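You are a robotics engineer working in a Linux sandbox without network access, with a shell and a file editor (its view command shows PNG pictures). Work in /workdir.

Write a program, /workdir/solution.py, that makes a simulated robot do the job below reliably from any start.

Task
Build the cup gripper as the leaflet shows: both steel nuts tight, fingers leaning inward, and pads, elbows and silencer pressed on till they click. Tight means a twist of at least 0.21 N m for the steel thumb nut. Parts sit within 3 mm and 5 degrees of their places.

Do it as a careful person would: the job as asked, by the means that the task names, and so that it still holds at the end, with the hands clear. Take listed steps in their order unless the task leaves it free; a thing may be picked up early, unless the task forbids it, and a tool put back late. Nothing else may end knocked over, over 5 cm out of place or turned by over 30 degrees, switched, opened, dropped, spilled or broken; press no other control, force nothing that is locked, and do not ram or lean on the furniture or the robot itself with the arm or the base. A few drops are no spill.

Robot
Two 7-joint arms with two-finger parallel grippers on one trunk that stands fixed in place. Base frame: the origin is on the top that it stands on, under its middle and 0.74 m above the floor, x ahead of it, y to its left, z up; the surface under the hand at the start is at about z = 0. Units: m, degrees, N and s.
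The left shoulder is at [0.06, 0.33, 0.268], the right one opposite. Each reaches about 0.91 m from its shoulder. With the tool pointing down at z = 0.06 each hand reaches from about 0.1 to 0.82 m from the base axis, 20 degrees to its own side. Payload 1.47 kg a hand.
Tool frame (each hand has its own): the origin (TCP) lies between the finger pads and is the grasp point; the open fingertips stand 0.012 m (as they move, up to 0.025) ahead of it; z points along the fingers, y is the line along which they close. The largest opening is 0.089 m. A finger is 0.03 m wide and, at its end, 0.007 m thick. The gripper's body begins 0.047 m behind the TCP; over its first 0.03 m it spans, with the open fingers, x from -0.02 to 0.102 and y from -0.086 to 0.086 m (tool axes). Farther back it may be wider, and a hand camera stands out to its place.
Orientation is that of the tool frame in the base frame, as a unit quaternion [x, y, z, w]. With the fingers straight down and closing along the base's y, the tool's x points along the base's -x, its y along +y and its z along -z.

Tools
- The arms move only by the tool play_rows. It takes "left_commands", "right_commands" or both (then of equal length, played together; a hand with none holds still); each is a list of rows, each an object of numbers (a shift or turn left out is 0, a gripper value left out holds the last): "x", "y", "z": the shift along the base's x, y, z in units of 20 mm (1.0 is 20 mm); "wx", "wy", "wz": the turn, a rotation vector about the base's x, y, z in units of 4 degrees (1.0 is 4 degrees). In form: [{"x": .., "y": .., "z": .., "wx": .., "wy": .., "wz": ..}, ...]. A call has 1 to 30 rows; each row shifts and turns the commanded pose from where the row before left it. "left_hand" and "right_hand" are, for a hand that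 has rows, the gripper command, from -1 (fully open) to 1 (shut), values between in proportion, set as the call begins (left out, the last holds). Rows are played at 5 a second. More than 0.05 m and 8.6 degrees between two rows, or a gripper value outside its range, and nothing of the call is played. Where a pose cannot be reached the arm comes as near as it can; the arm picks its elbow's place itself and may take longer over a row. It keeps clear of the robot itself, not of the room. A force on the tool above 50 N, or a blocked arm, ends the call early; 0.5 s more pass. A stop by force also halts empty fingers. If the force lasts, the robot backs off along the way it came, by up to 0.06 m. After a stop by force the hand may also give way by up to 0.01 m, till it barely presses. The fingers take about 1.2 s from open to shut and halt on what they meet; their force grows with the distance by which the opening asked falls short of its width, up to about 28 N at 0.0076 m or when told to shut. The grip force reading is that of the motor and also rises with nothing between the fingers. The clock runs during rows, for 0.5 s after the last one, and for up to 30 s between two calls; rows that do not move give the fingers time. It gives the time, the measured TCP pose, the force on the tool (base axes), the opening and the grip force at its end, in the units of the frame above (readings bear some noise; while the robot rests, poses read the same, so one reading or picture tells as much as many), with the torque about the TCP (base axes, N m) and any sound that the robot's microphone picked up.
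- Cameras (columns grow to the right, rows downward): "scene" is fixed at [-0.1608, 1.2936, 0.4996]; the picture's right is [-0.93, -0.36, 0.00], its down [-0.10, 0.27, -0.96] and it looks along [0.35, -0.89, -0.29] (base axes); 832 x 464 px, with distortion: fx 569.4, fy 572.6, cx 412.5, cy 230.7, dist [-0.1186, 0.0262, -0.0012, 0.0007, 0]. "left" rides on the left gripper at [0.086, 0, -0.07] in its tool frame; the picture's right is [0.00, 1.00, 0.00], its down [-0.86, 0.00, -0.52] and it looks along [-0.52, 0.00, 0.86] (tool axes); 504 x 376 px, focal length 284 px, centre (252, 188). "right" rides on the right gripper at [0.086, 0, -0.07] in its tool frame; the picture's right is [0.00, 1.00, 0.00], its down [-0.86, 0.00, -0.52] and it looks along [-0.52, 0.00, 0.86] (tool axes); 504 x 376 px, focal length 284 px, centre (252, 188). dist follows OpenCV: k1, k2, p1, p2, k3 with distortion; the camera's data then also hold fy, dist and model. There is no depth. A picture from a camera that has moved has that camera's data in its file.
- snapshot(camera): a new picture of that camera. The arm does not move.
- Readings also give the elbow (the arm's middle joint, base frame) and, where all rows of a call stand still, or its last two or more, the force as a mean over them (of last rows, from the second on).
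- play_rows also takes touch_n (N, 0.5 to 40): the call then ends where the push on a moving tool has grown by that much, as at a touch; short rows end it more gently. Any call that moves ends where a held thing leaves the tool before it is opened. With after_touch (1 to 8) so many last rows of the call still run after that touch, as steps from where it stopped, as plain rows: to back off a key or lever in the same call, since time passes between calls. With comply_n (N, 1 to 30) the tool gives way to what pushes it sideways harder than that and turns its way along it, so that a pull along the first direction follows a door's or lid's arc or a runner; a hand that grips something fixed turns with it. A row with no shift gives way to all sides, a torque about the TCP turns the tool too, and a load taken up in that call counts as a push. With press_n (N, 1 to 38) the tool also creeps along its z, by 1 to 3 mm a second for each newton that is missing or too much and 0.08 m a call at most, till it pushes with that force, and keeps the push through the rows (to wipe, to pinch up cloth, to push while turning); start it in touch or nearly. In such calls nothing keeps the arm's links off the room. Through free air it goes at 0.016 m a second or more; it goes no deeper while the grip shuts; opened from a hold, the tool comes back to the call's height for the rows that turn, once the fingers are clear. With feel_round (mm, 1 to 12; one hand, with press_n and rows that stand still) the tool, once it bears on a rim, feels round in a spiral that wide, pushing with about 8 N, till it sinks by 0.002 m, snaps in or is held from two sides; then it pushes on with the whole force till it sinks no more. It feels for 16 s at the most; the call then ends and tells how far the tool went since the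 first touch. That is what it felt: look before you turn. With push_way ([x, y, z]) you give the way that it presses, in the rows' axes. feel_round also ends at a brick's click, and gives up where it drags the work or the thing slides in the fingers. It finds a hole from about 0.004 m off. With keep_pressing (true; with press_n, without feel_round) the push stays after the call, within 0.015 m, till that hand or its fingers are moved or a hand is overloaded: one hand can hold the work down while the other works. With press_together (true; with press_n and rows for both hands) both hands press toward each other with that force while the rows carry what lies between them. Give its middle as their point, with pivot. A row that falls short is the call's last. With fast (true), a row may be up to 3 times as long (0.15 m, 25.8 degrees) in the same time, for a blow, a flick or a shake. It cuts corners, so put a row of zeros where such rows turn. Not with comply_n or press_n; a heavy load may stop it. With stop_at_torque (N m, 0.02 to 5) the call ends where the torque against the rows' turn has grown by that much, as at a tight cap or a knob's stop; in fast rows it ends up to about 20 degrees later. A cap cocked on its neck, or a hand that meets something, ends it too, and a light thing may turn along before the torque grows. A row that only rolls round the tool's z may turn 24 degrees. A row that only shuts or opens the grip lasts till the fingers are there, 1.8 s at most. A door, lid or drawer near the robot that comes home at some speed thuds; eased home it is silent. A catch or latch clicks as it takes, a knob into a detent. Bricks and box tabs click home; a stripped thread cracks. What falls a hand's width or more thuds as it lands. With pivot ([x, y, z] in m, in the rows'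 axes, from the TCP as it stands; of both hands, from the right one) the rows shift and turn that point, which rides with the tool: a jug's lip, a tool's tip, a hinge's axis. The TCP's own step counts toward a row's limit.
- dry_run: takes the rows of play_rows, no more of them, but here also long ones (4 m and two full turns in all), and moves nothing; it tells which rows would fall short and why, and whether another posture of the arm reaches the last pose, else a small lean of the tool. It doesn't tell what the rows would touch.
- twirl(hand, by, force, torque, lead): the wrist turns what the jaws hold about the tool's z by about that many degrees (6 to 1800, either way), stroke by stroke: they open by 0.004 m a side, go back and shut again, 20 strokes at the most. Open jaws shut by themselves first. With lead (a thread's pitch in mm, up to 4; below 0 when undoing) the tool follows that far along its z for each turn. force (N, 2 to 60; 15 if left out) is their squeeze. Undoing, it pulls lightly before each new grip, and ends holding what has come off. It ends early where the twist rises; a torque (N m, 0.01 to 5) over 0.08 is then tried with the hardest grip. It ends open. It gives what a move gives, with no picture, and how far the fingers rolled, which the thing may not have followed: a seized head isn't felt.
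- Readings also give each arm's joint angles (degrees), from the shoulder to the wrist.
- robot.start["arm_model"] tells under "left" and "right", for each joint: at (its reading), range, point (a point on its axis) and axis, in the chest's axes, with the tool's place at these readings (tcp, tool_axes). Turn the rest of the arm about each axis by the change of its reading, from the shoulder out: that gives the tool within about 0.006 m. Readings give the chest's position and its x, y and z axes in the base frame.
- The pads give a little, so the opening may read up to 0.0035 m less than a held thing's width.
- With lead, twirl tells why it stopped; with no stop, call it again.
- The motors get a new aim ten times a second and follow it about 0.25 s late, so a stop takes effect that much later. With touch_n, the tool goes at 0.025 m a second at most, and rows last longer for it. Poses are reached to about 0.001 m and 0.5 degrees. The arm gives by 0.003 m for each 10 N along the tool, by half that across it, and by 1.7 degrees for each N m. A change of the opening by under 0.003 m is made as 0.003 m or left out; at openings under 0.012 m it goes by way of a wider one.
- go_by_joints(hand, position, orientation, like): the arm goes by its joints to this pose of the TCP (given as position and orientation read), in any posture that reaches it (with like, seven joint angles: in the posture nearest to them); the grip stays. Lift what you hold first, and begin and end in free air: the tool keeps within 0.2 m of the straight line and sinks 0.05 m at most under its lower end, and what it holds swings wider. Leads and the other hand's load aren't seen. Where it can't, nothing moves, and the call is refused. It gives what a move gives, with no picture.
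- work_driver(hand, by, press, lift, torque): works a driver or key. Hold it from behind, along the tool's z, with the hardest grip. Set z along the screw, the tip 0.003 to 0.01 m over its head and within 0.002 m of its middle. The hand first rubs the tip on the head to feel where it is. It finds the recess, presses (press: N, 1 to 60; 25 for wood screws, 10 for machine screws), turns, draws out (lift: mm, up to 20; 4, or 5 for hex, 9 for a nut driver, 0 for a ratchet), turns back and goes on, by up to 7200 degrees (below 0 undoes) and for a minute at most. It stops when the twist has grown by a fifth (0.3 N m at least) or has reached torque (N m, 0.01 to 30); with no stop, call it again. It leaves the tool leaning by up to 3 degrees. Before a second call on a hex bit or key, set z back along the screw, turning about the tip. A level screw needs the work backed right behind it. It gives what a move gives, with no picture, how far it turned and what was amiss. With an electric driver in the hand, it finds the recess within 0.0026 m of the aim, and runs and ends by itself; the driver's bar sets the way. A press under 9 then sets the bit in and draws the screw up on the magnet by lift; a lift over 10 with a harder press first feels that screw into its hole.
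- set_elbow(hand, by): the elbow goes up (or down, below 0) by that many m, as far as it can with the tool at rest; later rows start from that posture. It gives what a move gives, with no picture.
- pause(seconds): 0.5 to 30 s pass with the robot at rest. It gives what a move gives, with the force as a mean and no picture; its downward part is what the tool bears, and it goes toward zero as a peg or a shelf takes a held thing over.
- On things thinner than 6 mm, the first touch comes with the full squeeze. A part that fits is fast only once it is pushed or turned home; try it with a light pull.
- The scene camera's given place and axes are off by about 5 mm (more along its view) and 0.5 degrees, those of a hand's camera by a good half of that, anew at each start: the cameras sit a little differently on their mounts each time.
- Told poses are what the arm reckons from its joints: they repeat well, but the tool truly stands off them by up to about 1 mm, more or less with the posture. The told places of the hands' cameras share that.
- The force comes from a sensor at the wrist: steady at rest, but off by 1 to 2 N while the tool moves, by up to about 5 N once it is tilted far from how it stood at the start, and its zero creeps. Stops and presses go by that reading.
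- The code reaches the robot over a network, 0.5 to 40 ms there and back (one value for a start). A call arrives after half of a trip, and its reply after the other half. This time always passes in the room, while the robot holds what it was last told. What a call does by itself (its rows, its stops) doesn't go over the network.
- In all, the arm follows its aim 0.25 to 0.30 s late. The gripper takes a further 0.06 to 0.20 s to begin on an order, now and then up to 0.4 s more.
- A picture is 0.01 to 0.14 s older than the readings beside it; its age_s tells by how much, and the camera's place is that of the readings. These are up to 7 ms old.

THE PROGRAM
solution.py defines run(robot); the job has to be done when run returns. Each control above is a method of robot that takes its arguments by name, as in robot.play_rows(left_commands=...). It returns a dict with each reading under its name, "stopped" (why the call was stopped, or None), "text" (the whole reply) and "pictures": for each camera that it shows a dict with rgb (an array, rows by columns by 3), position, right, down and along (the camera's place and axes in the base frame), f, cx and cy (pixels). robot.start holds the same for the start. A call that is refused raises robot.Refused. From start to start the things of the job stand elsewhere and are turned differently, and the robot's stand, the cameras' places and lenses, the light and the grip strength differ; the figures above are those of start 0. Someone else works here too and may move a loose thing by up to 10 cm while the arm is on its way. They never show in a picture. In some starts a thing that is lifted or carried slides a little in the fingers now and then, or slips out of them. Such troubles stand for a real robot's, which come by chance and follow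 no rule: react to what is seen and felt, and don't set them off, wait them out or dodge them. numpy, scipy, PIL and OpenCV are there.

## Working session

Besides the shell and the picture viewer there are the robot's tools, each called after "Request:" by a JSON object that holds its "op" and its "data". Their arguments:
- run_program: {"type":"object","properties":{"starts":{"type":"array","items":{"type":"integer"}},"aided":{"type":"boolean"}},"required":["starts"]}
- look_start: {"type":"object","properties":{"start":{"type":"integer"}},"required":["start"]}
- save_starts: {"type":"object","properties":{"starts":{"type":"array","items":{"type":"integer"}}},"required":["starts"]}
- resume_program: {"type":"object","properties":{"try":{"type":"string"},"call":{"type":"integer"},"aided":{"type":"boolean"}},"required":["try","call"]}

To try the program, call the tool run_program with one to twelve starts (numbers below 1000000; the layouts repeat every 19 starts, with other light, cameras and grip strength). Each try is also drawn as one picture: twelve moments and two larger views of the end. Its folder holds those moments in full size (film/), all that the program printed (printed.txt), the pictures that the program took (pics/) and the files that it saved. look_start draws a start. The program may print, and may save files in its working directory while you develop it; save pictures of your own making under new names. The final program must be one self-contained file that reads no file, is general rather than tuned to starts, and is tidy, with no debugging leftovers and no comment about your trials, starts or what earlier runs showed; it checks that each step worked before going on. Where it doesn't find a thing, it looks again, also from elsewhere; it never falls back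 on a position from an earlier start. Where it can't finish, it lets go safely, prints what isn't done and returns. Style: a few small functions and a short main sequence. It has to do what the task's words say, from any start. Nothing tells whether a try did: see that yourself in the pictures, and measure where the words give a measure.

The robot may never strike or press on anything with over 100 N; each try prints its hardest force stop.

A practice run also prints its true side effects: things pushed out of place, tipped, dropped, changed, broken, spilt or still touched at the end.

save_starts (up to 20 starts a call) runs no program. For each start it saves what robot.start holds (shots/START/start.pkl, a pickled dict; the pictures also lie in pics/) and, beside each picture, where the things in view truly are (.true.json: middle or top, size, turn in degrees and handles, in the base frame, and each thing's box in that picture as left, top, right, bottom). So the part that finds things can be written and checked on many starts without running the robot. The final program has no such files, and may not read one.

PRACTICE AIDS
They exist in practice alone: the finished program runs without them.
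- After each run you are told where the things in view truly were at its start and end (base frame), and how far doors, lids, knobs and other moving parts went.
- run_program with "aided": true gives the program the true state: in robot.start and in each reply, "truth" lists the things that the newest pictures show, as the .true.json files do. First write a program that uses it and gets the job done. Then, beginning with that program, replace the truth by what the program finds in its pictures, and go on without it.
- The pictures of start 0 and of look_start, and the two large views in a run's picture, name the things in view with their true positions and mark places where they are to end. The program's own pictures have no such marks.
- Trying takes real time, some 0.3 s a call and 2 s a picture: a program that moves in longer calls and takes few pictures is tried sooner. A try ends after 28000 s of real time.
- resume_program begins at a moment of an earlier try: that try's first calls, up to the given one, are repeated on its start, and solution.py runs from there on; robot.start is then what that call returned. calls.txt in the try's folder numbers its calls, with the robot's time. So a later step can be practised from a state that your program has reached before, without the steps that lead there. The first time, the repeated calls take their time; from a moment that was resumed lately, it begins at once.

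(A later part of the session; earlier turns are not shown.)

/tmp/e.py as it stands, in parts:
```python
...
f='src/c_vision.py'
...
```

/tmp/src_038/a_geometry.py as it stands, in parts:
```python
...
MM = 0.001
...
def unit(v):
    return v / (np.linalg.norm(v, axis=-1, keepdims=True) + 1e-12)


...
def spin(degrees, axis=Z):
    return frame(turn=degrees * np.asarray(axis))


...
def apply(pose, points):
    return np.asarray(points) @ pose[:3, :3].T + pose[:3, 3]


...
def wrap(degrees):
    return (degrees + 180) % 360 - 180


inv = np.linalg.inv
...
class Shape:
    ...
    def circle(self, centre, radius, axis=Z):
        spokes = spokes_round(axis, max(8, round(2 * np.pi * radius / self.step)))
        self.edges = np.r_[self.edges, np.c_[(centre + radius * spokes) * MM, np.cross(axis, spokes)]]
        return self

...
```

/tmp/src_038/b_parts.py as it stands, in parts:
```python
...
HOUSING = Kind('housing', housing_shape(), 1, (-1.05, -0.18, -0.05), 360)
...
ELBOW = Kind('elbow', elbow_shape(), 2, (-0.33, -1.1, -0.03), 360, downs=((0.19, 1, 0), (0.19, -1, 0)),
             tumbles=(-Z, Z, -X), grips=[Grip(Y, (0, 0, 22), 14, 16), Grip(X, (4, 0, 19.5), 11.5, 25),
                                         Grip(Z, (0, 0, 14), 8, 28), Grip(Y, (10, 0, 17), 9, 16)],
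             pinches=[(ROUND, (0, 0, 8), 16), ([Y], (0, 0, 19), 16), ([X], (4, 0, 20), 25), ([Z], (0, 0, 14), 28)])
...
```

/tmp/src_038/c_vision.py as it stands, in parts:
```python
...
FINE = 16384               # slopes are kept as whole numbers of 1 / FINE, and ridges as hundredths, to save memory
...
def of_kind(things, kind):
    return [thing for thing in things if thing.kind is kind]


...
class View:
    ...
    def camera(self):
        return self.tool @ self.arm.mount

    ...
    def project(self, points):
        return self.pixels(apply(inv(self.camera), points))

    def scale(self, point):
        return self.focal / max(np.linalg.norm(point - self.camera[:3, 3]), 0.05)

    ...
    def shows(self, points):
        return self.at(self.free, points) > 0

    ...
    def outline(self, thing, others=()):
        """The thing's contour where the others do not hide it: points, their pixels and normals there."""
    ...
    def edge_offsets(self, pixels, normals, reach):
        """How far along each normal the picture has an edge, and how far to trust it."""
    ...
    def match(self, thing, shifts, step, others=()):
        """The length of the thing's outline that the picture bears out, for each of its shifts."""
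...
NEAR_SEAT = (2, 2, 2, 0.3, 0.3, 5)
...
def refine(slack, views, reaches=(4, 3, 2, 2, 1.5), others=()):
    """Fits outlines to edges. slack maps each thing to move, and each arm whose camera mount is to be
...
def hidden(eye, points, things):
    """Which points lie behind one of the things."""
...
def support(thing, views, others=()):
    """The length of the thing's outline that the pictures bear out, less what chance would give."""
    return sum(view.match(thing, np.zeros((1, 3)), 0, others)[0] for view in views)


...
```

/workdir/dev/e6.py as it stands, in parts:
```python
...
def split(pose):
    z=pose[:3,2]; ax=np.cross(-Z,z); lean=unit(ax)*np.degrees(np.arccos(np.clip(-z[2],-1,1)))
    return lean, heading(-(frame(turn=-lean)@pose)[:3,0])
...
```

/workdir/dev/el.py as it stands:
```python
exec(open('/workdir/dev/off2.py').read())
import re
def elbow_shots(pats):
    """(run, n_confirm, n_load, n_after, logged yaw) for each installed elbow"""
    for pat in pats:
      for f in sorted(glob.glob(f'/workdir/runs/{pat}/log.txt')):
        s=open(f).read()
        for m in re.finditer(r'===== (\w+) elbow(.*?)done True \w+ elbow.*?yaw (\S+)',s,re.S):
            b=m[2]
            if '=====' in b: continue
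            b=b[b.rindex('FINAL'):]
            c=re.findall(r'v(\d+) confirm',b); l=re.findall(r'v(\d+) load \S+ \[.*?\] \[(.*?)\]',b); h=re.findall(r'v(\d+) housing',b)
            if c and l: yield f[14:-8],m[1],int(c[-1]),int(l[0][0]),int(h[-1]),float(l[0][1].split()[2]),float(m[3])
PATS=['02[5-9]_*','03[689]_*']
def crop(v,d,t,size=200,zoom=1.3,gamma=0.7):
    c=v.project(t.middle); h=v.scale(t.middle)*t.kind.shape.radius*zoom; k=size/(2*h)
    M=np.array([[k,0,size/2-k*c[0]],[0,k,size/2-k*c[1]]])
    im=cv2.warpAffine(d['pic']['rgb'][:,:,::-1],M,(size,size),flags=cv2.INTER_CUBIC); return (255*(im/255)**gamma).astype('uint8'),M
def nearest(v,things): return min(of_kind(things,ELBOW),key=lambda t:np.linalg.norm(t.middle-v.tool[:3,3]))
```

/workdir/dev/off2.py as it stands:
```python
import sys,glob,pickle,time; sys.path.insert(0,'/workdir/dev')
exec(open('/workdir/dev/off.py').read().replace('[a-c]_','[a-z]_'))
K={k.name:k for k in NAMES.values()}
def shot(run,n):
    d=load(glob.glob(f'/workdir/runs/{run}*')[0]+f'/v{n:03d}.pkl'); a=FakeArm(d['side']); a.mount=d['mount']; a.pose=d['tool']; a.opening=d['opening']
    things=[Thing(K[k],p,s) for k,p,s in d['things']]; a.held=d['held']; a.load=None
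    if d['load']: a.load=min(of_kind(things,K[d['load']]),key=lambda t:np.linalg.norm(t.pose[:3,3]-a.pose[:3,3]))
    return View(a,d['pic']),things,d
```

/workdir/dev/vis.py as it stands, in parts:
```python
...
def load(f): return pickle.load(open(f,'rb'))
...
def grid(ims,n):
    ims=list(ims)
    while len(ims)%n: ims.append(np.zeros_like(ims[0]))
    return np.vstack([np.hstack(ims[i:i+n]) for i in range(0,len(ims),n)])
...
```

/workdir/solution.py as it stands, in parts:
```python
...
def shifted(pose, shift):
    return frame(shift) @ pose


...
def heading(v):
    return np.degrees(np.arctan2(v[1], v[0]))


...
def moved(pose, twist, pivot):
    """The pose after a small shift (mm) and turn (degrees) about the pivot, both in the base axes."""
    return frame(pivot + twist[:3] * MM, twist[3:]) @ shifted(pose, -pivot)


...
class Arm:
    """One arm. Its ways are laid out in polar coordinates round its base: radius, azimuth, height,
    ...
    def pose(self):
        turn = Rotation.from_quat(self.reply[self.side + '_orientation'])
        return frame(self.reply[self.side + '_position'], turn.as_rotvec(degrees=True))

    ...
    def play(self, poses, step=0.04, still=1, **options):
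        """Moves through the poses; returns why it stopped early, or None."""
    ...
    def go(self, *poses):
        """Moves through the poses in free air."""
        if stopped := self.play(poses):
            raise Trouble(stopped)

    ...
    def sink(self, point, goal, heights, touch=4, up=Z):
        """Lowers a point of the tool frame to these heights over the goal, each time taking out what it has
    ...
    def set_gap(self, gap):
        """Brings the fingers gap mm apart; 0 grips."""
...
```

View /workdir/m1.png

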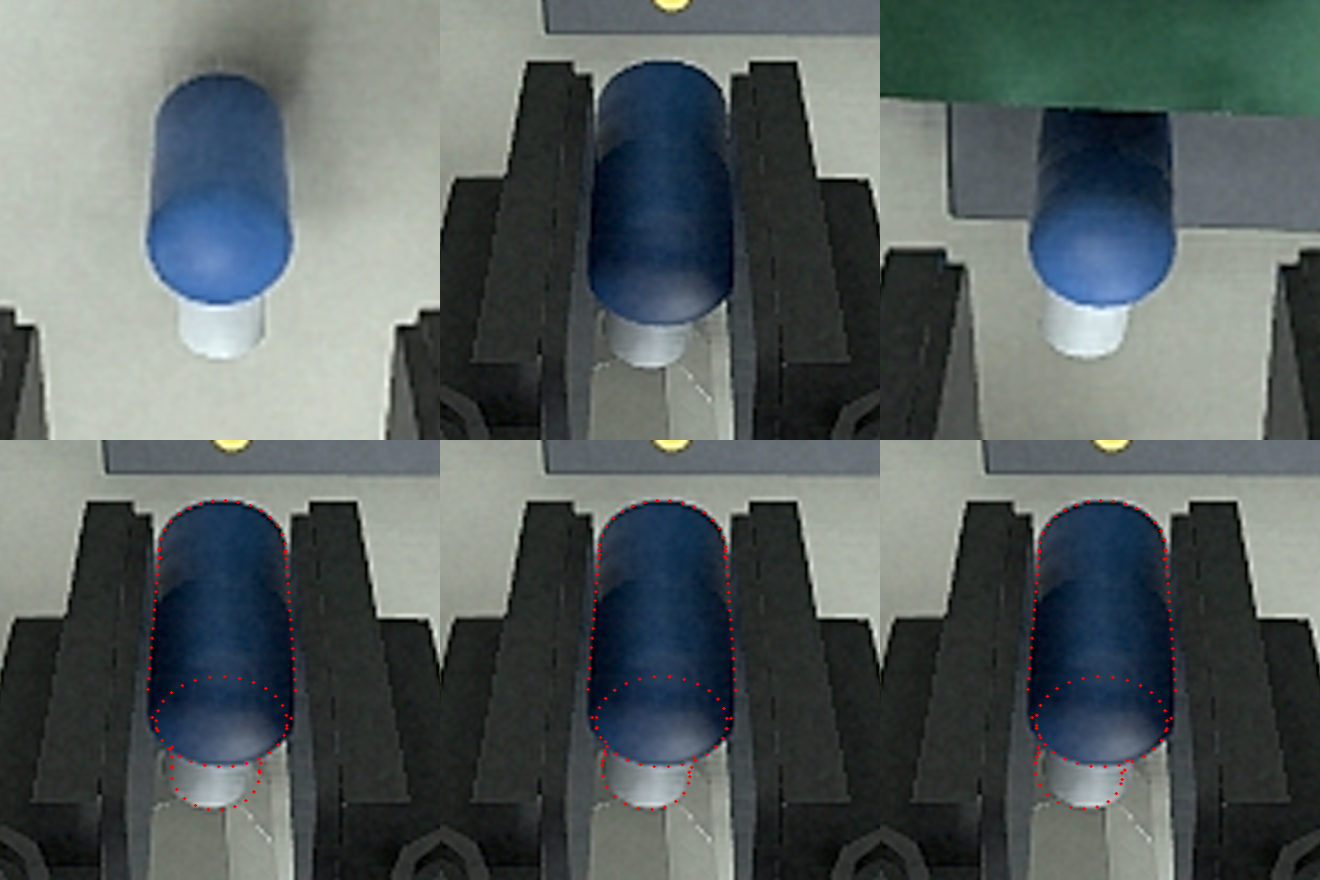

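```bash
cd /workdir; sed -n 460,470p runs/039_start133/calls.txt | cut -c1-200; cat src/[a-d]_*.py > solution.py; cat >> solution.py <<'E'


def run(robot):
    arm = Arm.__new__(Arm); arm.robot, arm.side, arm.reply, arm.clicked = robot, 'right', robot.start, False
    def show(tag):
        r = arm.reply; print(tag, np.round(arm.pose[:3, 3] * 1000, 1), round(heading(arm.pose[:3, 0]), 1), r['right_opening'], r['right_wrist_force'], r['right_moment'], r['stopped'], re.findall('heard.*', r['text']))
    def truth():
        t = robot.snapshot(camera='right').get('truth') or []
        print([(x['name'], x['centre'], x['yaw']) for x in t if 'elbow' in x['name'] or 'cover' in x['name']])
    arm.play([], still=2); show('start'); truth()
    top = arm.pose
    arm.sink(np.zeros(3), top[:3, 3] - 0.043 * Z, (0.02, 0.008, 0)); show('down')
    arm.set_gap(0); show('grip')
    for k in range(7):
        arm.play([moved(arm.pose, np.r_[0, 0, 0, 0, 0, 1.5], arm.pose[:3, 3])], still=2); show('turn')
    truth()
    arm.set_gap(28); arm.go(shifted(arm.pose, 0.045 * Z)); show('up'); truth()
E
```

```text
460 1099.3 s play_rows
461 1100.7 s play_rows
462 1102.1 s play_rows
463 1103.5 s play_rows
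464 1105.3 s play_rows
465 1106.1 s play_rows
466 1107.3 s play_rows
467 1107.3 s snapshot
468 1114.1 s play_rows
469 1118.1 s play_rows
470 1119.4 s go_by_joints
```

Request:
{"op": "resume_program", "data": {"try": "039_start133", "call": 466, "aided": true}}

```text
start 133: the program ran to its end; ended at 1128 s after 20 calls; force stops 0; side effects: none; picture: runs/040_start133/film.png
truly, at the start (base frame, m): wedge piston middle [0.397, 0.438, 0.024], turned -155.0 degrees; sliding jaw middle [0.162, 0.008, 0.021], turned 101.0 degrees; cup finger middle [0.395, -0.035, 0.038], turned 47.0 degrees; sliding jaw middle [0.445, -0.237, 0.021], turned 122.0 degrees; cup finger middle [0.15, 0.24, 0.038], turned 120.0 degrees; guide cover middle [0.391, 0.18, 0.006], turned 91.0 degrees; finger pad middle [0.45, -0.155, 0.013], turned -9.0 degrees; finger pad middle [0.07, -0.155, 0.013], turned 40.0 degrees; steel thumb nut middle [0.286, -0.097, 0.011], turned 131.0 degrees; air elbow middle [0.194, 0.233, 0.007], turned 171.0 degrees; steel thumb nut middle [0.354, -0.102, 0.011], turned -20.0 degrees; air elbow middle [0.483, 0.407, 0.007], turned -142.0 degrees; air silencer middle [0.308, 0.433, 0.01], turned -114.0 degrees; cavity half middle [0.437, 0.586, 0.044], turned -90.0 degrees; cavity half middle [0.342, 0.586, 0.044], turned -90.0 degrees; cavity half middle [0.437, 0.662, 0.044], turned 90.0 degrees
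truly, at the end (base frame, m): wedge piston middle [0.307, 0.184, 0.03], turned 101.0 degrees; sliding jaw middle [0.307, 0.226, 0.045], turned 90.0 degrees; sliding jaw middle [0.307, 0.144, 0.045], turned -90.0 degrees; cup finger middle [0.15, 0.24, 0.038], turned 120.0 degrees; guide cover middle [0.306, 0.184, 0.042], turned 90.0 degrees; finger pad middle [0.07, -0.155, 0.013], turned 40.0 degrees; steel thumb nut middle [0.307, 0.285, 0.058], turned 113.0 degrees; air elbow middle [0.253, 0.232, 0.03], turned -88.0 degrees; air elbow middle [0.253, 0.137, 0.03], turned -90.0 degrees; air silencer middle [0.257, 0.185, 0.034], turned -32.0 degrees; gripper housing middle [0.288, 0.185, 0.032], turned -90.0 degrees; cavity half middle [0.342, 0.586, 0.044], turned -90.0 degrees; cavity half middle [0.342, 0.662, 0.044], turned 90.0 degrees; cavity half middle [0.437, 0.586, 0.044], turned -90.0 degrees; sprue bush middle [0.252, 0.675, 0.015], turned -90.0 degrees; cavity half middle [0.437, 0.662, 0.044], turned 90.0 degrees
start [255.1 230.5  82.1] 2.5 0.0281 [0.4, 0.7, 0.6] [-0.1, 0.08, -0.01] None []
[('guide cover', [0.306, 0.184, 0.042], 90.0), ('air elbow', [0.253, 0.233, 0.03], -97.0), ('air elbow', [0.253, 0.137, 0.03], -90.0)]
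down [255.3 231.   41.5] 2.5 0.0281 [0.3, 0.4, 1.3] [-0.13, 0.07, -0.02] stopped in row 3 (right hand): the force on the tool changed by as much as was asked; the commanded pose now lies on the row's line, as far along as the tool got []
grip [254.8 232.9  42.3] 2.6 0.0157 [1.0, 4.6, 0.7] [-0.05, 0.07, 0.02] None []
turn [254.9 232.9  42.3] 3.9 0.0157 [1.5, 5.5, 0.5] [-0.09, 0.1, -0.12] None []
turn [255.  232.4  42.3] 5.4 0.0157 [0.9, 4.1, 0.7] [-0.05, 0.09, -0.01] None ['heard: pop']
turn [255.1 232.4  42.3] 7.0 0.0157 [0.8, 3.3, 1.2] [-0.04, 0.04, -0.02] None []
turn [255.  232.3  42.2] 8.6 0.0157 [1.2, 3.6, 1.4] [-0.06, 0.04, 0.0] None []
turn [255.2 232.4  42.2] 10.1 0.0157 [0.3, 3.4, 2.4] [-0.07, 0.06, -0.02] None []
turn [255.2 232.3  42.2] 11.7 0.0157 [0.0, 3.2, 2.7] [-0.07, 0.07, -0.01] None []
turn [255.1 232.2  42.2] 13.0 0.0157 [0.8, 4.4, 1.9] [-0.06, 0.04, -0.01] None []
[('guide cover', [0.306, 0.184, 0.042], 90.0), ('air elbow', [0.253, 0.232, 0.03], -88.0), ('air elbow', [0.253, 0.137, 0.03], -90.0)]
up [255.5 230.9  86.5] 13.0 0.0281 [0.3, 0.7, 0.5] [-0.1, 0.05, -0.02] None []
[('guide cover', [0.306, 0.184, 0.042], 90.0), ('air elbow', [0.253, 0.232, 0.03], -88.0), ('air elbow', [0.253, 0.137, 0.03], -90.0)]
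```

```bash
cd /workdir; export OMP_NUM_THREADS=1 OPENBLAS_NUM_THREADS=1; grep -l "pop" runs/*/log.txt; grep -oh "heard: [a-z, ]*" runs/0[23]*/log.txt | sort | uniq -c; cat > dev/t51.py <<'E'
exec(open('/workdir/dev/el.py').read())
S=list(elbow_shots(PATS)); out={}
def yaw_of(t,things): return wrap(heading(t.pose[:3,0])-heading(of_kind(things,HOUSING)[0].pose[:3,0])-180)
for s in S[int(sys.argv[1])::2]:
    run,side,nc,nl,na,_,logged=s
    v,things,d=shot(run,na); t=nearest(v,things); rel=inv(of_kind(things,HOUSING)[0].pose)@t.pose
    ests=[]
    for n in range(na+1,na+45):
        try: w,th,dd=shot(run,n)
        except FileNotFoundError: break
        H=of_kind(th,HOUSING)[0]; p=H.pose@rel; e=min(of_kind(th,ELBOW),key=lambda x:np.linalg.norm(x.pose[:3,3]-p[:3,3]))
        tip=apply(p,[(0.016,y,0.02) for y in (-0.006,0,0.006)])
        if not w.shows(tip).all() or w.scale(e.middle)<1000 or hidden(w.camera[:3,3],tip,[x for x in th if x is not e]).any(): continue
        e.pose=p; refine({e:(2,2,1,.3,.3,20)},[w],(4,3,2,2,1.5,1.5,1.5),th)
        eye=apply(inv(p),w.camera[:3,3]); ests.append((n,round(yaw_of(e,th),1),round(e.score,2),round(heading(eye)),round(w.scale(e.middle))))
    out[s]=ests
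pickle.dump(out,open(f'/tmp/el_{sys.argv[1]}.pkl','wb'))
E
python dev/t51.py 0 & python dev/t51.py 1; wait; python - <<'E'
import pickle,numpy as np
o={**pickle.load(open('/tmp/el_0.pkl','rb')),**pickle.load(open('/tmp/el_1.pkl','rb'))}
for s in sorted(o):
    if s[0][:3] in ('039',): print(s[0],s[1],s[6],'|',' '.join(f'{e[1]}@{e[3]}' for e in o[s][:12]))
E
```

```text
runs/018_start29/log.txt
    368 heard: snap
      2 heard: snap 
     29 heard: thud
      6 heard: thud 
039_start133 left -3.6 | -4.7@109 -7.7@67 -9.1@-119 -0.9@-121 -6.8@172 -5.7@171 -4.9@160
039_start133 right -0.8 | 0.1@-130 0.3@-131 -1.9@123 0.5@124 -1.0@-105 -1.9@-146 -1.5@-146
039_start134 left -2.1 | -3.3@-120 -2.4@-120 -3.7@-133 -3.5@-134
039_start134 right -1.1 | -1.2@81 0.3@-130 0.3@-129 -1.5@-116 -1.7@-115 -1.7@-105 -1.4@-104 -1.8@146 -2.4@146
039_start135 left -0.8 | 0.2@-176 -0.5@-177 0.9@117 0.0@116 -4.1@163 -3.4@163 3.6@174
039_start135 right -0.5 | -0.5@-131 -0.2@-130 -2.4@-118 -2.2@-118 -1.9@178 -1.4@177 4.0@-157 -2.8@-150
039_start136 left -0.9 | 3.6@-179 -0.4@-173 -1.0@-120 -2.0@-119 -0.7@138 -0.2@138
039_start136 right -1.0 | -0.6@-131 -0.0@-132 -2.2@-116 -1.5@-114 -2.0@-104 0.3@148 0.4@149 -0.6@-175 0.0@-174
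039_start137 left -0.6 | -0.8@-175 -0.7@-175 0.2@-177 -0.1@118 1.3@117 -0.8@-146 -0.4@-146
039_start137 right -1.2 | -0.1@-132 0.0@-133 -1.8@-116 -1.0@-116 -1.9@-116 -0.4@154 -0.1@178 -0.4@176 1.6@157 -1.5@156
039_start138 left -0.2 | -1.0@42 -0.2@-175 -0.8@-176 -0.1@-174 -0.5@-123 -0.8@-121 -0.8@-134 -1.6@-138
039_start138 right -0.8 | -0.9@-132 -0.2@-133 -1.0@-133 1.3@-2 -1.9@-117 -1.8@-116 -2.3@-115 -2.3@-105 -1.3@-104 -1.4@157 -0.1@157
039_start139 left -0.9 | 1.6@107 1.4@120 1.1@120 -0.1@176 -0.5@175 -1.9@-146 -2.3@-147
039_start139 right -0.2 | 0.9@-131 1.4@-131 0.9@-132 0.5@125 0.2@126 -0.1@92 -0.1@-136 -2.1@-136
039_start140 left -0.9 | 1.9@107 -0.8@-122 -1.3@-119 2.6@109 1.5@108
039_start140 right -1.1 | 0.7@-130 0.4@-131 2.1@123 1.3@122 -0.6@120 -2.0@-106 -1.2@121 -1.5@158 -1.8@160
```

```bash
cd /workdir; export OMP_NUM_THREADS=1 OPENBLAS_NUM_THREADS=1; grep -B6 -A3 "pop" runs/018_start29/log.txt | cut -c1-200; cat > dev/t52.py <<'E'
exec(open('/workdir/dev/el.py').read())
o={**pickle.load(open('/tmp/el_0.pkl','rb')),**pickle.load(open('/tmp/el_1.pkl','rb'))}
def yaw_of(t,things): return wrap(heading(t.pose[:3,0])-heading(of_kind(things,HOUSING)[0].pose[:3,0])-180)
R=[]
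for s in sorted(o):
    run,side,nc,nl,na,inh,logged=s
    if len(o[s])<3: continue
    ref=np.median([e[1] for e in o[s]])
    v,things,d=shot(run,na); t=nearest(v,things); base=t.pose@spin(ref-yaw_of(t,things)); row=[ref]
    for start in (-6,6):
        t.pose=base@spin(start); refine({t:NEAR_SEAT},[v],others=things); row.append(yaw_of(t,things)-ref)
    for start in (-6,6):
        t.pose=base@spin(start); refine({t:(2,2,2,.3,.3,16)},[v],others=things); row.append(yaw_of(t,things)-ref)
    for start in (-6,6):
        t.pose=base@spin(start); refine({t:NEAR_SEAT},[v],others=things); refine({t:NEAR_SEAT},[v],others=things); row.append(yaw_of(t,things)-ref)
    R.append(row)
    if '133' in run: print(np.round(row,1))
R=np.array(R); print(len(R)); print('mean',R.mean(0).round(2)); print('sd',R.std(0).round(2)); print('min',R.min(0).round(1)); print('max',R.max(0).round(1))
E
python dev/t52.py
```

```text
[1127.0 c477]     play_rows {'press_n': 15} pos [206.1  32.3  48.8] F [-2.2, 6.2, 14.1] open 0.0158 | 
[1128.3 c478]     play_rows {'press_n': 19} pos [206.5  32.2  46.2] F [-2.3, 7.0, 15.9] open 0.0158 | 
[1129.6 c479]     play_rows {'press_n': 23} pos [206.8  32.4  41.5] F [-1.6, 7.3, 20.7] open 0.0158 | 
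[1130.9 c480]     play_rows {'press_n': 28} pos [206.9  32.4  41.3] F [-2.3, 9.7, 26.4] open 0.0158 | 
[1132.2 c481]     play_rows {'press_n': 34} pos [206.9  32.3  41.3] F [-3.7, 12.6, 34.1] open 0.0158 | heard: snap
[1132.2 c481]   release [ 0.6 -0.7 -7.2]
[1134.4 c482]     play_rows {} pos [207.   32.4  41.9] F [0.2, 0.1, -0.3] open 0.0281 | heard: pop
[1136.2 c485]   v73 housing 0.67 [ 0. -0. -0.] [0.  0.2 0. ] z 0.4
[1136.2 c485]   done True left elbow 0.62 [-1.2 -0.5 -0.3] yaw -2.3
[1136.2 c485] ===== right finger
[-5.7 -2.4  2.3 -1.8  1.3 -1.8  1.4]
[-1.  -0.5  5.1 -0.   4.9  0.   4.9]
111
mean [-0.48 -1.96  4.65 -0.59  4.12 -0.76  4.27]
sd [1.19 1.22 1.08 1.13 1.44 1.09 1.33]
min [-5.7 -5.8  1.  -5.8 -0.5 -5.8 -0.1]
max [ 4.2 -0.3  6.6  1.3  7.   0.7  7. ]
```

```bash
cd /workdir; export OMP_NUM_THREADS=1 OPENBLAS_NUM_THREADS=1; cat > dev/t53.py <<'E'
exec(open('/workdir/dev/el.py').read())
o={**pickle.load(open('/tmp/el_0.pkl','rb')),**pickle.load(open('/tmp/el_1.pkl','rb'))}
def yaw_of(t,things): return wrap(heading(t.pose[:3,0])-heading(of_kind(things,HOUSING)[0].pose[:3,0])-180)
S=[s for s in sorted(o) if len(o[s])>=3]
# mean edge offsets of the outlet's outline in the in-hand and after views
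for which in (3,4):
    acc=[]
    for s in S[::2]:
        v,things,d=shot(s[0],s[which]); t=nearest(v,things)
        pts,px,nm=v.outline(t,things); loc=apply(inv(t.pose),pts)/MM; k=(loc[:,0]>7.8)&v.shows(pts)
        n=unit(nm[k]); off,tr=v.edge_offsets(px[k],n,2.5); c=v.project(apply(t.pose,(0.011,0,0.0199)))
        out=np.sign(((px[k]-c)*n).sum(1)); acc+=[(l[0],l[1],l[2],a*b/v.scale(t.middle)/MM,w) for l,a,b,w in zip(loc[k],off,out,tr)]
    A=np.array(acc)
    for name,m in (('side+',(A[:,0]<15.6)&(A[:,1]>0)),('side-',(A[:,0]<15.6)&(A[:,1]<0)),('end mid',(A[:,0]>15.6)&(abs(A[:,1])<2.5)),('end+',(A[:,0]>15.6)&(A[:,1]>2.5)),('end-',(A[:,0]>15.6)&(A[:,1]<-2.5))):
        print(which,name,m.sum(),'outward offset mm',round(np.average(A[m,3],weights=A[m,4]),2),'trust',A[m,4].mean().round(2))
from vis import grid
ims=[]
for s in S[5::14]:
    v,things,d=shot(s[0],s[4]); t=nearest(v,things); im,M=crop(v,d,t,330,1.3,0.9)
    for p in v.outline(t,things)[1]: cv2.circle(im,tuple(int(q) for q in (M@[*p,1])*16),16,(0,0,255),-1,cv2.LINE_AA,4)
    ims.append(im)
cv2.imwrite('/workdir/m1.png',grid(ims,4))
E
python dev/t53.py
```

```text
3 side+ 150 outward offset mm -0.02 trust 0.64
3 side- 159 outward offset mm -0.06 trust 0.58
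3 end mid 224 outward offset mm -0.08 trust 0.86
3 end+ 221 outward offset mm -0.01 trust 0.89
3 end- 223 outward offset mm -0.06 trust 0.89
4 side+ 225 outward offset mm -0.08 trust 0.54
4 side- 225 outward offset mm -0.05 trust 0.34
4 end mid 224 outward offset mm -0.08 trust 0.9
4 end+ 225 outward offset mm -0.07 trust 0.89
4 end- 225 outward offset mm -0.17 trust 0.5
```

View /workdir/m1.png

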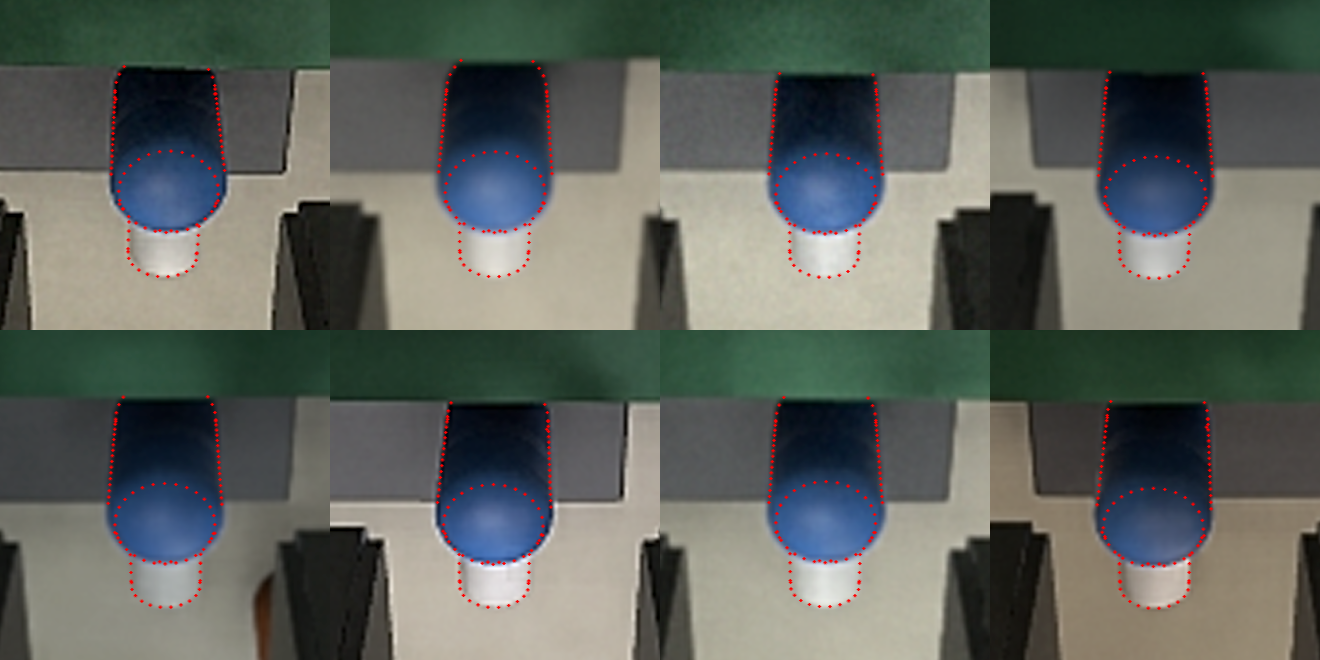

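```bash
cd /workdir; export OMP_NUM_THREADS=1 OPENBLAS_NUM_THREADS=1; cat > dev/t52.py <<'E'
exec(open('/workdir/dev/el.py').read())
o={**pickle.load(open('/tmp/el_0.pkl','rb')),**pickle.load(open('/tmp/el_1.pkl','rb'))}
def yaw_of(t,things): return wrap(heading(t.pose[:3,0])-heading(of_kind(things,HOUSING)[0].pose[:3,0])-180)
def settle(part,view,others,pos=0.1):
    slides,tries,start=np.outer(np.arange(-12,4,0.5)*MM,Z),[],part.pose
    for yaw in np.arange(-16,16,2):
        part.pose=start@spin(yaw)
        m=view.match(part,slides,MM,others)-abs(slides[:,2])/2
        tries.append((m.max(),shifted(part.pose,slides[m.argmax()])))
    part.pose=max(tries,key=lambda f:f[0])[1]
    refine({part:(pos,pos,1,.1,.1,16)},[view],(3,2,1.5,1.5),others)
R=[]
for s in sorted(o):
    run,side,nc,nl,na,inh,logged=s
    if len(o[s])<3: continue
    ref=np.median([e[1] for e in o[s]])
    v,things,d=shot(run,na); t=nearest(v,things); base=t.pose@spin(ref-yaw_of(t,things)); row=[ref]
    for pos in (0.1,1):
      for start in (-6,0,7):
        t.pose=base@spin(start); refine({t:NEAR_SEAT},[v],others=things); settle(t,v,things,pos); row.append(yaw_of(t,things))
    R.append(row)
    if np.abs(row).max()>2.6: print(run,side,np.round(row,1))
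R=np.array(R); print(len(R)); print('mean',R.mean(0).round(2)); print('sd',R.std(0).round(2)); print('min',R.min(0).round(1)); print('max',R.max(0).round(1))
E
python dev/t52.py
```

```text
026_start47 left [ 0.9  3.   0.   1.8  2.1 -0.2  0.5]
026_start48 right [ 0.5 -0.2  5.7  5.7 -0.2  5.7  5.7]
026_start49 left [ 1.8  3.9 -1.1  4.1  3.7 -1.3  4. ]
026_start51 left [-0.8  3.8  3.6  1.7  3.7  3.5  1.8]
026_start52 right [ 0.   4.7 -0.4  3.9  4.8 -0.6  4.1]
026_start53 left [-1.  -1.3  4.7  4.7 -1.2  4.6  4.6]
026_start53 right [-1.3  5.5 -0.2 -0.1  5.5 -0.3 -0.3]
027_start54 right [-0.7  0.3  0.2  3.5  0.1  0.1  2.7]
027_start55 left [-0.   0.1  3.5  0.7 -0.5  3.4  0. ]
027_start56 left [ 0.4 -2.5 -0.7 -2.7 -2.2 -0.9 -2.4]
027_start56 right [-1.7  2.9  2.5 -2.   2.9  2.6 -2. ]
027_start59 right [-1.7  2.9  2.8  0.1  2.7  2.7 -0.7]
028_start64 left [-0.1  3.7  0.1  1.6  3.6  0.   1. ]
028_start64 right [ 0.2 -0.1  4.2 -0.1 -0.2  4.2 -0.1]
028_start78 left [ 0.   2.9 -0.7  1.8  2.9 -0.7  1.9]
028_start78 right [-0.1  2.9 -0.5  3.4  1.3 -0.6  3.7]
028_start94 left [-1.1  3.7  3.6  3.   3.8  3.8  3.4]
028_start94 right [-1.1 -2.9 -2.7 -2.  -2.6 -2.4 -1.9]
028_start96 left [-1.8  2.7  2.8  2.9  2.6  2.8  2.8]
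029_start112 right [-0.6  3.4  3.3  3.5  3.3  3.2  3.4]
029_start115 left [2.7 2.4 2.4 2.4 2.4 2.4 2.4]
029_start115 right [ 4.2 -1.8 -1.5 -1.6 -1.7 -1.5 -1.6]
029_start116 left [3.3 1.5 1.4 1.6 1.5 1.5 1.6]
029_start116 right [-1.7 -1.   3.5 -1.  -1.   3.6 -0.9]
029_start117 right [-0.6  3.4  3.7  3.8  3.2  3.5  3.6]
029_start92 right [ 0.3 -0.3  4.4  3.8 -0.3  4.5  4.1]
036_start118 left [-1.4  2.6  0.4  0.9  2.5 -0.   0.9]
036_start119 left [-0.4  2.5  3.8  4.   0.6  3.5  3.7]
036_start119 right [-1.   4.9 -0.3  3.7  4.8 -0.3  3.8]
036_start120 right [-0.2  0.3  3.9  4.1  0.3  3.8  3.9]
036_start121 right [-2.9 -2.7 -2.7 -2.5 -2.6 -2.6 -2.6]
038_start125 left [-0.4  3.6  3.6  3.6  3.4  3.5  3.5]
038_start126 left [-0.2  3.9  4.3  2.5  3.8  4.4  2.6]
038_start127 right [ 0.   3.6  0.   1.3  3.5 -0.1  0.3]
038_start128 left [-0.7  3.5 -1.   3.6  3.4 -1.   3.5]
038_start129 left [-0.2  3.9 -1.   3.9  3.8 -0.9  3.8]
038_start130 left [-0.8  2.6  3.1 -1.3  2.7  3.1 -1.4]
038_start131 left [-1.  -0.7 -1.2  3.2 -1.2 -1.3  3.5]
038_start131 right [0.  0.8 0.4 4.1 0.4 0.3 4.4]
039_start133 left [-5.7 -6.9 -4.9 -5.  -7.1 -5.1 -5. ]
039_start134 left [-3.4 -2.3 -2.3 -2.3 -2.3 -2.4 -2.3]
039_start136 left [-0.6  3.6 -1.  -1.   4.  -1.  -1. ]
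039_start136 right [-0.6  3.4 -1.  -0.9  3.4 -0.9 -0.9]
039_start137 left [-0.4  3.4  4.1  2.8  3.3  4.2  2.6]
039_start138 left [-0.8  4.  -0.2  3.3  3.9 -0.3  3.5]
039_start139 left [-0.1 -1.1 -1.1  4.  -1.1 -1.1  4.2]
039_start139 right [ 0.4 -0.3  3.9 -0.1 -0.3  3.7 -0.3]
111
mean [-0.48  0.32  0.12  0.3   0.19  0.08  0.25]
sd [1.19 2.17 1.98 2.08 2.1  1.97 2.06]
min [-5.7 -6.9 -4.9 -5.  -7.1 -5.1 -5. ]
max [4.2 5.5 5.7 5.7 5.5 5.7 5.7]
```

```bash
cd /workdir; export OMP_NUM_THREADS=1 OPENBLAS_NUM_THREADS=1; cat > dev/t54.py <<'E'
exec(open('/workdir/dev/el.py').read())
o={**pickle.load(open('/tmp/el_0.pkl','rb')),**pickle.load(open('/tmp/el_1.pkl','rb'))}
TRUE={125:(-89,-89),126:(-89,-90),127:(-89.3,-91.3),128:(-89,-90),129:(-90,-90),130:(-90,-90),131:(-89,-90),132:(-88,-90),133:(-90,-97),134:(-91,-92),135:(-91,-91),136:(-90,-90),137:(-91,-90),138:(-91,-90),139:(-90,-90),140:(-89,-90)}
def yaw_of(t,things): return wrap(heading(t.pose[:3,0])-heading(of_kind(things,HOUSING)[0].pose[:3,0])-180)
YAWS=np.arange(-14,14.1,0.5); C={}
for s in sorted(o):
    run,side,nc,nl,na,inh,logged=s
    k=int(run.split('start')[1]); true=TRUE[k][side=='left']+90 if run[:3] in('038','039') else None
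    ref=np.median([e[1] for e in o[s]]) if len(o[s])>=3 else np.nan
    cur=[]
    for n in (nl,na):
        v,things,d=shot(run,n); t=nearest(v,things); base=t.pose if n==nl else t.pose@spin(-yaw_of(t,things)); m=[]; e=[]
        for yaw in YAWS:
            t.pose=base@spin(yaw); m.append(support(t,[v],things)*1000)
            pts,px,nm=v.outline(t,things); loc=apply(inv(t.pose),pts)/MM; kk=(loc[:,0]>7.8)&v.shows(pts); n_=unit(nm[kk])
            gx,gy=(cv2.remap(sl,np.float32(px[kk][:,None]),None,cv2.INTER_CUBIC)[:,0]/FINE for sl in v.slopes)
            e.append((gx*n_[:,:1]+gy*n_[:,1:],gx*n_[:,1:]-gy*n_[:,:1],np.linalg.norm(nm[kk],axis=1),n_,loc[kk]))
        cur.append((np.array(m),e))
    C[s]=(true,ref,cur)
pickle.dump(C,open('/tmp/el_c.pkl','wb'))
E
python dev/t54.py; cat > dev/t55.py <<'E'
import pickle,numpy as np
C=pickle.load(open('/tmp/el_c.pkl','rb')); YAWS=np.arange(-14,14.1,0.5)
def soft(m,T): w=np.exp((m-m.max())/T); return w@YAWS/w.sum()
def fine(e,p): return np.array([(L*np.linalg.norm(a,axis=1)**p).sum()/L.sum() for a,b,L,n,loc in e])
def sat(e,c): return np.array([(L*(lambda x:x/(x+c*c))(np.maximum((a**2).sum(1)-(b**2).sum(1),0))).sum()/L.sum() for a,b,L,n,loc in e])
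EST={'zero':lambda m,e:0,'soft1':lambda m,e:soft(m,1),'soft2':lambda m,e:soft(m,2),'fine1':lambda m,e:YAWS[fine(e,1).argmax()],'fine.5':lambda m,e:YAWS[fine(e,.5).argmax()],
 'sat.007':lambda m,e:soft(sat(e,.007),.02),'sat.015':lambda m,e:soft(sat(e,.015),.02),'sat.03':lambda m,e:soft(sat(e,.03),.01)}
for w in (0,1):
  for name,f in EST.items():
    E={s:f(*c[2][w]) for s,c in C.items()}
    a=np.array([E[s]-c[0] for s,c in C.items() if c[0] is not None]); b=np.array([E[s]-c[1] for s,c in C.items() if c[0] is None and c[1]==c[1]])
    print(w,f'{name:8s} truth mean {a.mean():.1f} sd {a.std():.2f} [{a.min():.1f} {a.max():.1f}] | ref mean {b.mean():.1f} sd {b.std():.2f} [{b.min():.1f} {b.max():.1f}] | 133: {[round(float(E[s]),1) for s in C if "133" in s[0] and s[1]=="left"]}')
E
python dev/t55.py
```

```text
0 zero     truth mean 0.2 sd 1.47 [-2.0 7.0] | ref mean 0.4 sd 1.14 [-4.2 2.9] | 133: [0.0]
0 soft1    truth mean 0.2 sd 1.15 [-2.6 4.1] | ref mean 0.4 sd 1.33 [-4.0 4.2] | 133: [-2.9]
0 soft2    truth mean 0.2 sd 1.10 [-2.5 4.2] | ref mean 0.5 sd 1.24 [-3.7 3.7] | 133: [-2.8]
0 fine1    truth mean 0.2 sd 0.92 [-2.0 2.5] | ref mean 0.6 sd 1.21 [-3.7 4.4] | 133: [-4.5]
0 fine.5   truth mean 0.2 sd 0.90 [-2.0 2.5] | ref mean 0.6 sd 1.21 [-3.7 4.4] | 133: [-4.5]
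0 sat.007  truth mean 0.4 sd 1.17 [-2.3 2.5] | ref mean 0.6 sd 1.11 [-2.9 3.0] | 133: [-4.6]
0 sat.015  truth mean 0.3 sd 1.02 [-2.3 2.5] | ref mean 0.6 sd 1.10 [-3.2 3.2] | 133: [-4.5]
0 sat.03   truth mean 0.2 sd 0.95 [-2.2 2.5] | ref mean 0.5 sd 1.12 [-3.5 3.3] | 133: [-4.5]
1 zero     truth mean 0.2 sd 1.47 [-2.0 7.0] | ref mean 0.4 sd 1.14 [-4.2 2.9] | 133: [0.0]
1 soft1    truth mean 0.4 sd 1.38 [-2.1 2.9] | ref mean 0.6 sd 1.87 [-7.3 4.1] | 133: [-5.6]
1 soft2    truth mean 0.6 sd 0.90 [-1.2 2.5] | ref mean 0.8 sd 1.49 [-6.1 3.4] | 133: [-5.7]
1 fine1    truth mean -0.3 sd 0.76 [-2.0 1.5] | ref mean 0.0 sd 1.36 [-5.2 4.5] | 133: [-7.0]
1 fine.5   truth mean -0.2 sd 0.89 [-2.0 2.0] | ref mean -0.1 sd 1.23 [-5.2 2.8] | 133: [-6.0]
1 sat.007  truth mean 0.0 sd 1.01 [-2.7 2.0] | ref mean 0.4 sd 1.26 [-5.3 2.8] | 133: [-6.3]
1 sat.015  truth mean 0.0 sd 0.95 [-2.2 2.1] | ref mean 0.3 sd 1.31 [-5.4 2.7] | 133: [-5.9]
1 sat.03   truth mean -0.2 sd 0.86 [-2.1 1.9] | ref mean 0.0 sd 1.26 [-5.5 2.3] | 133: [-5.9]
```

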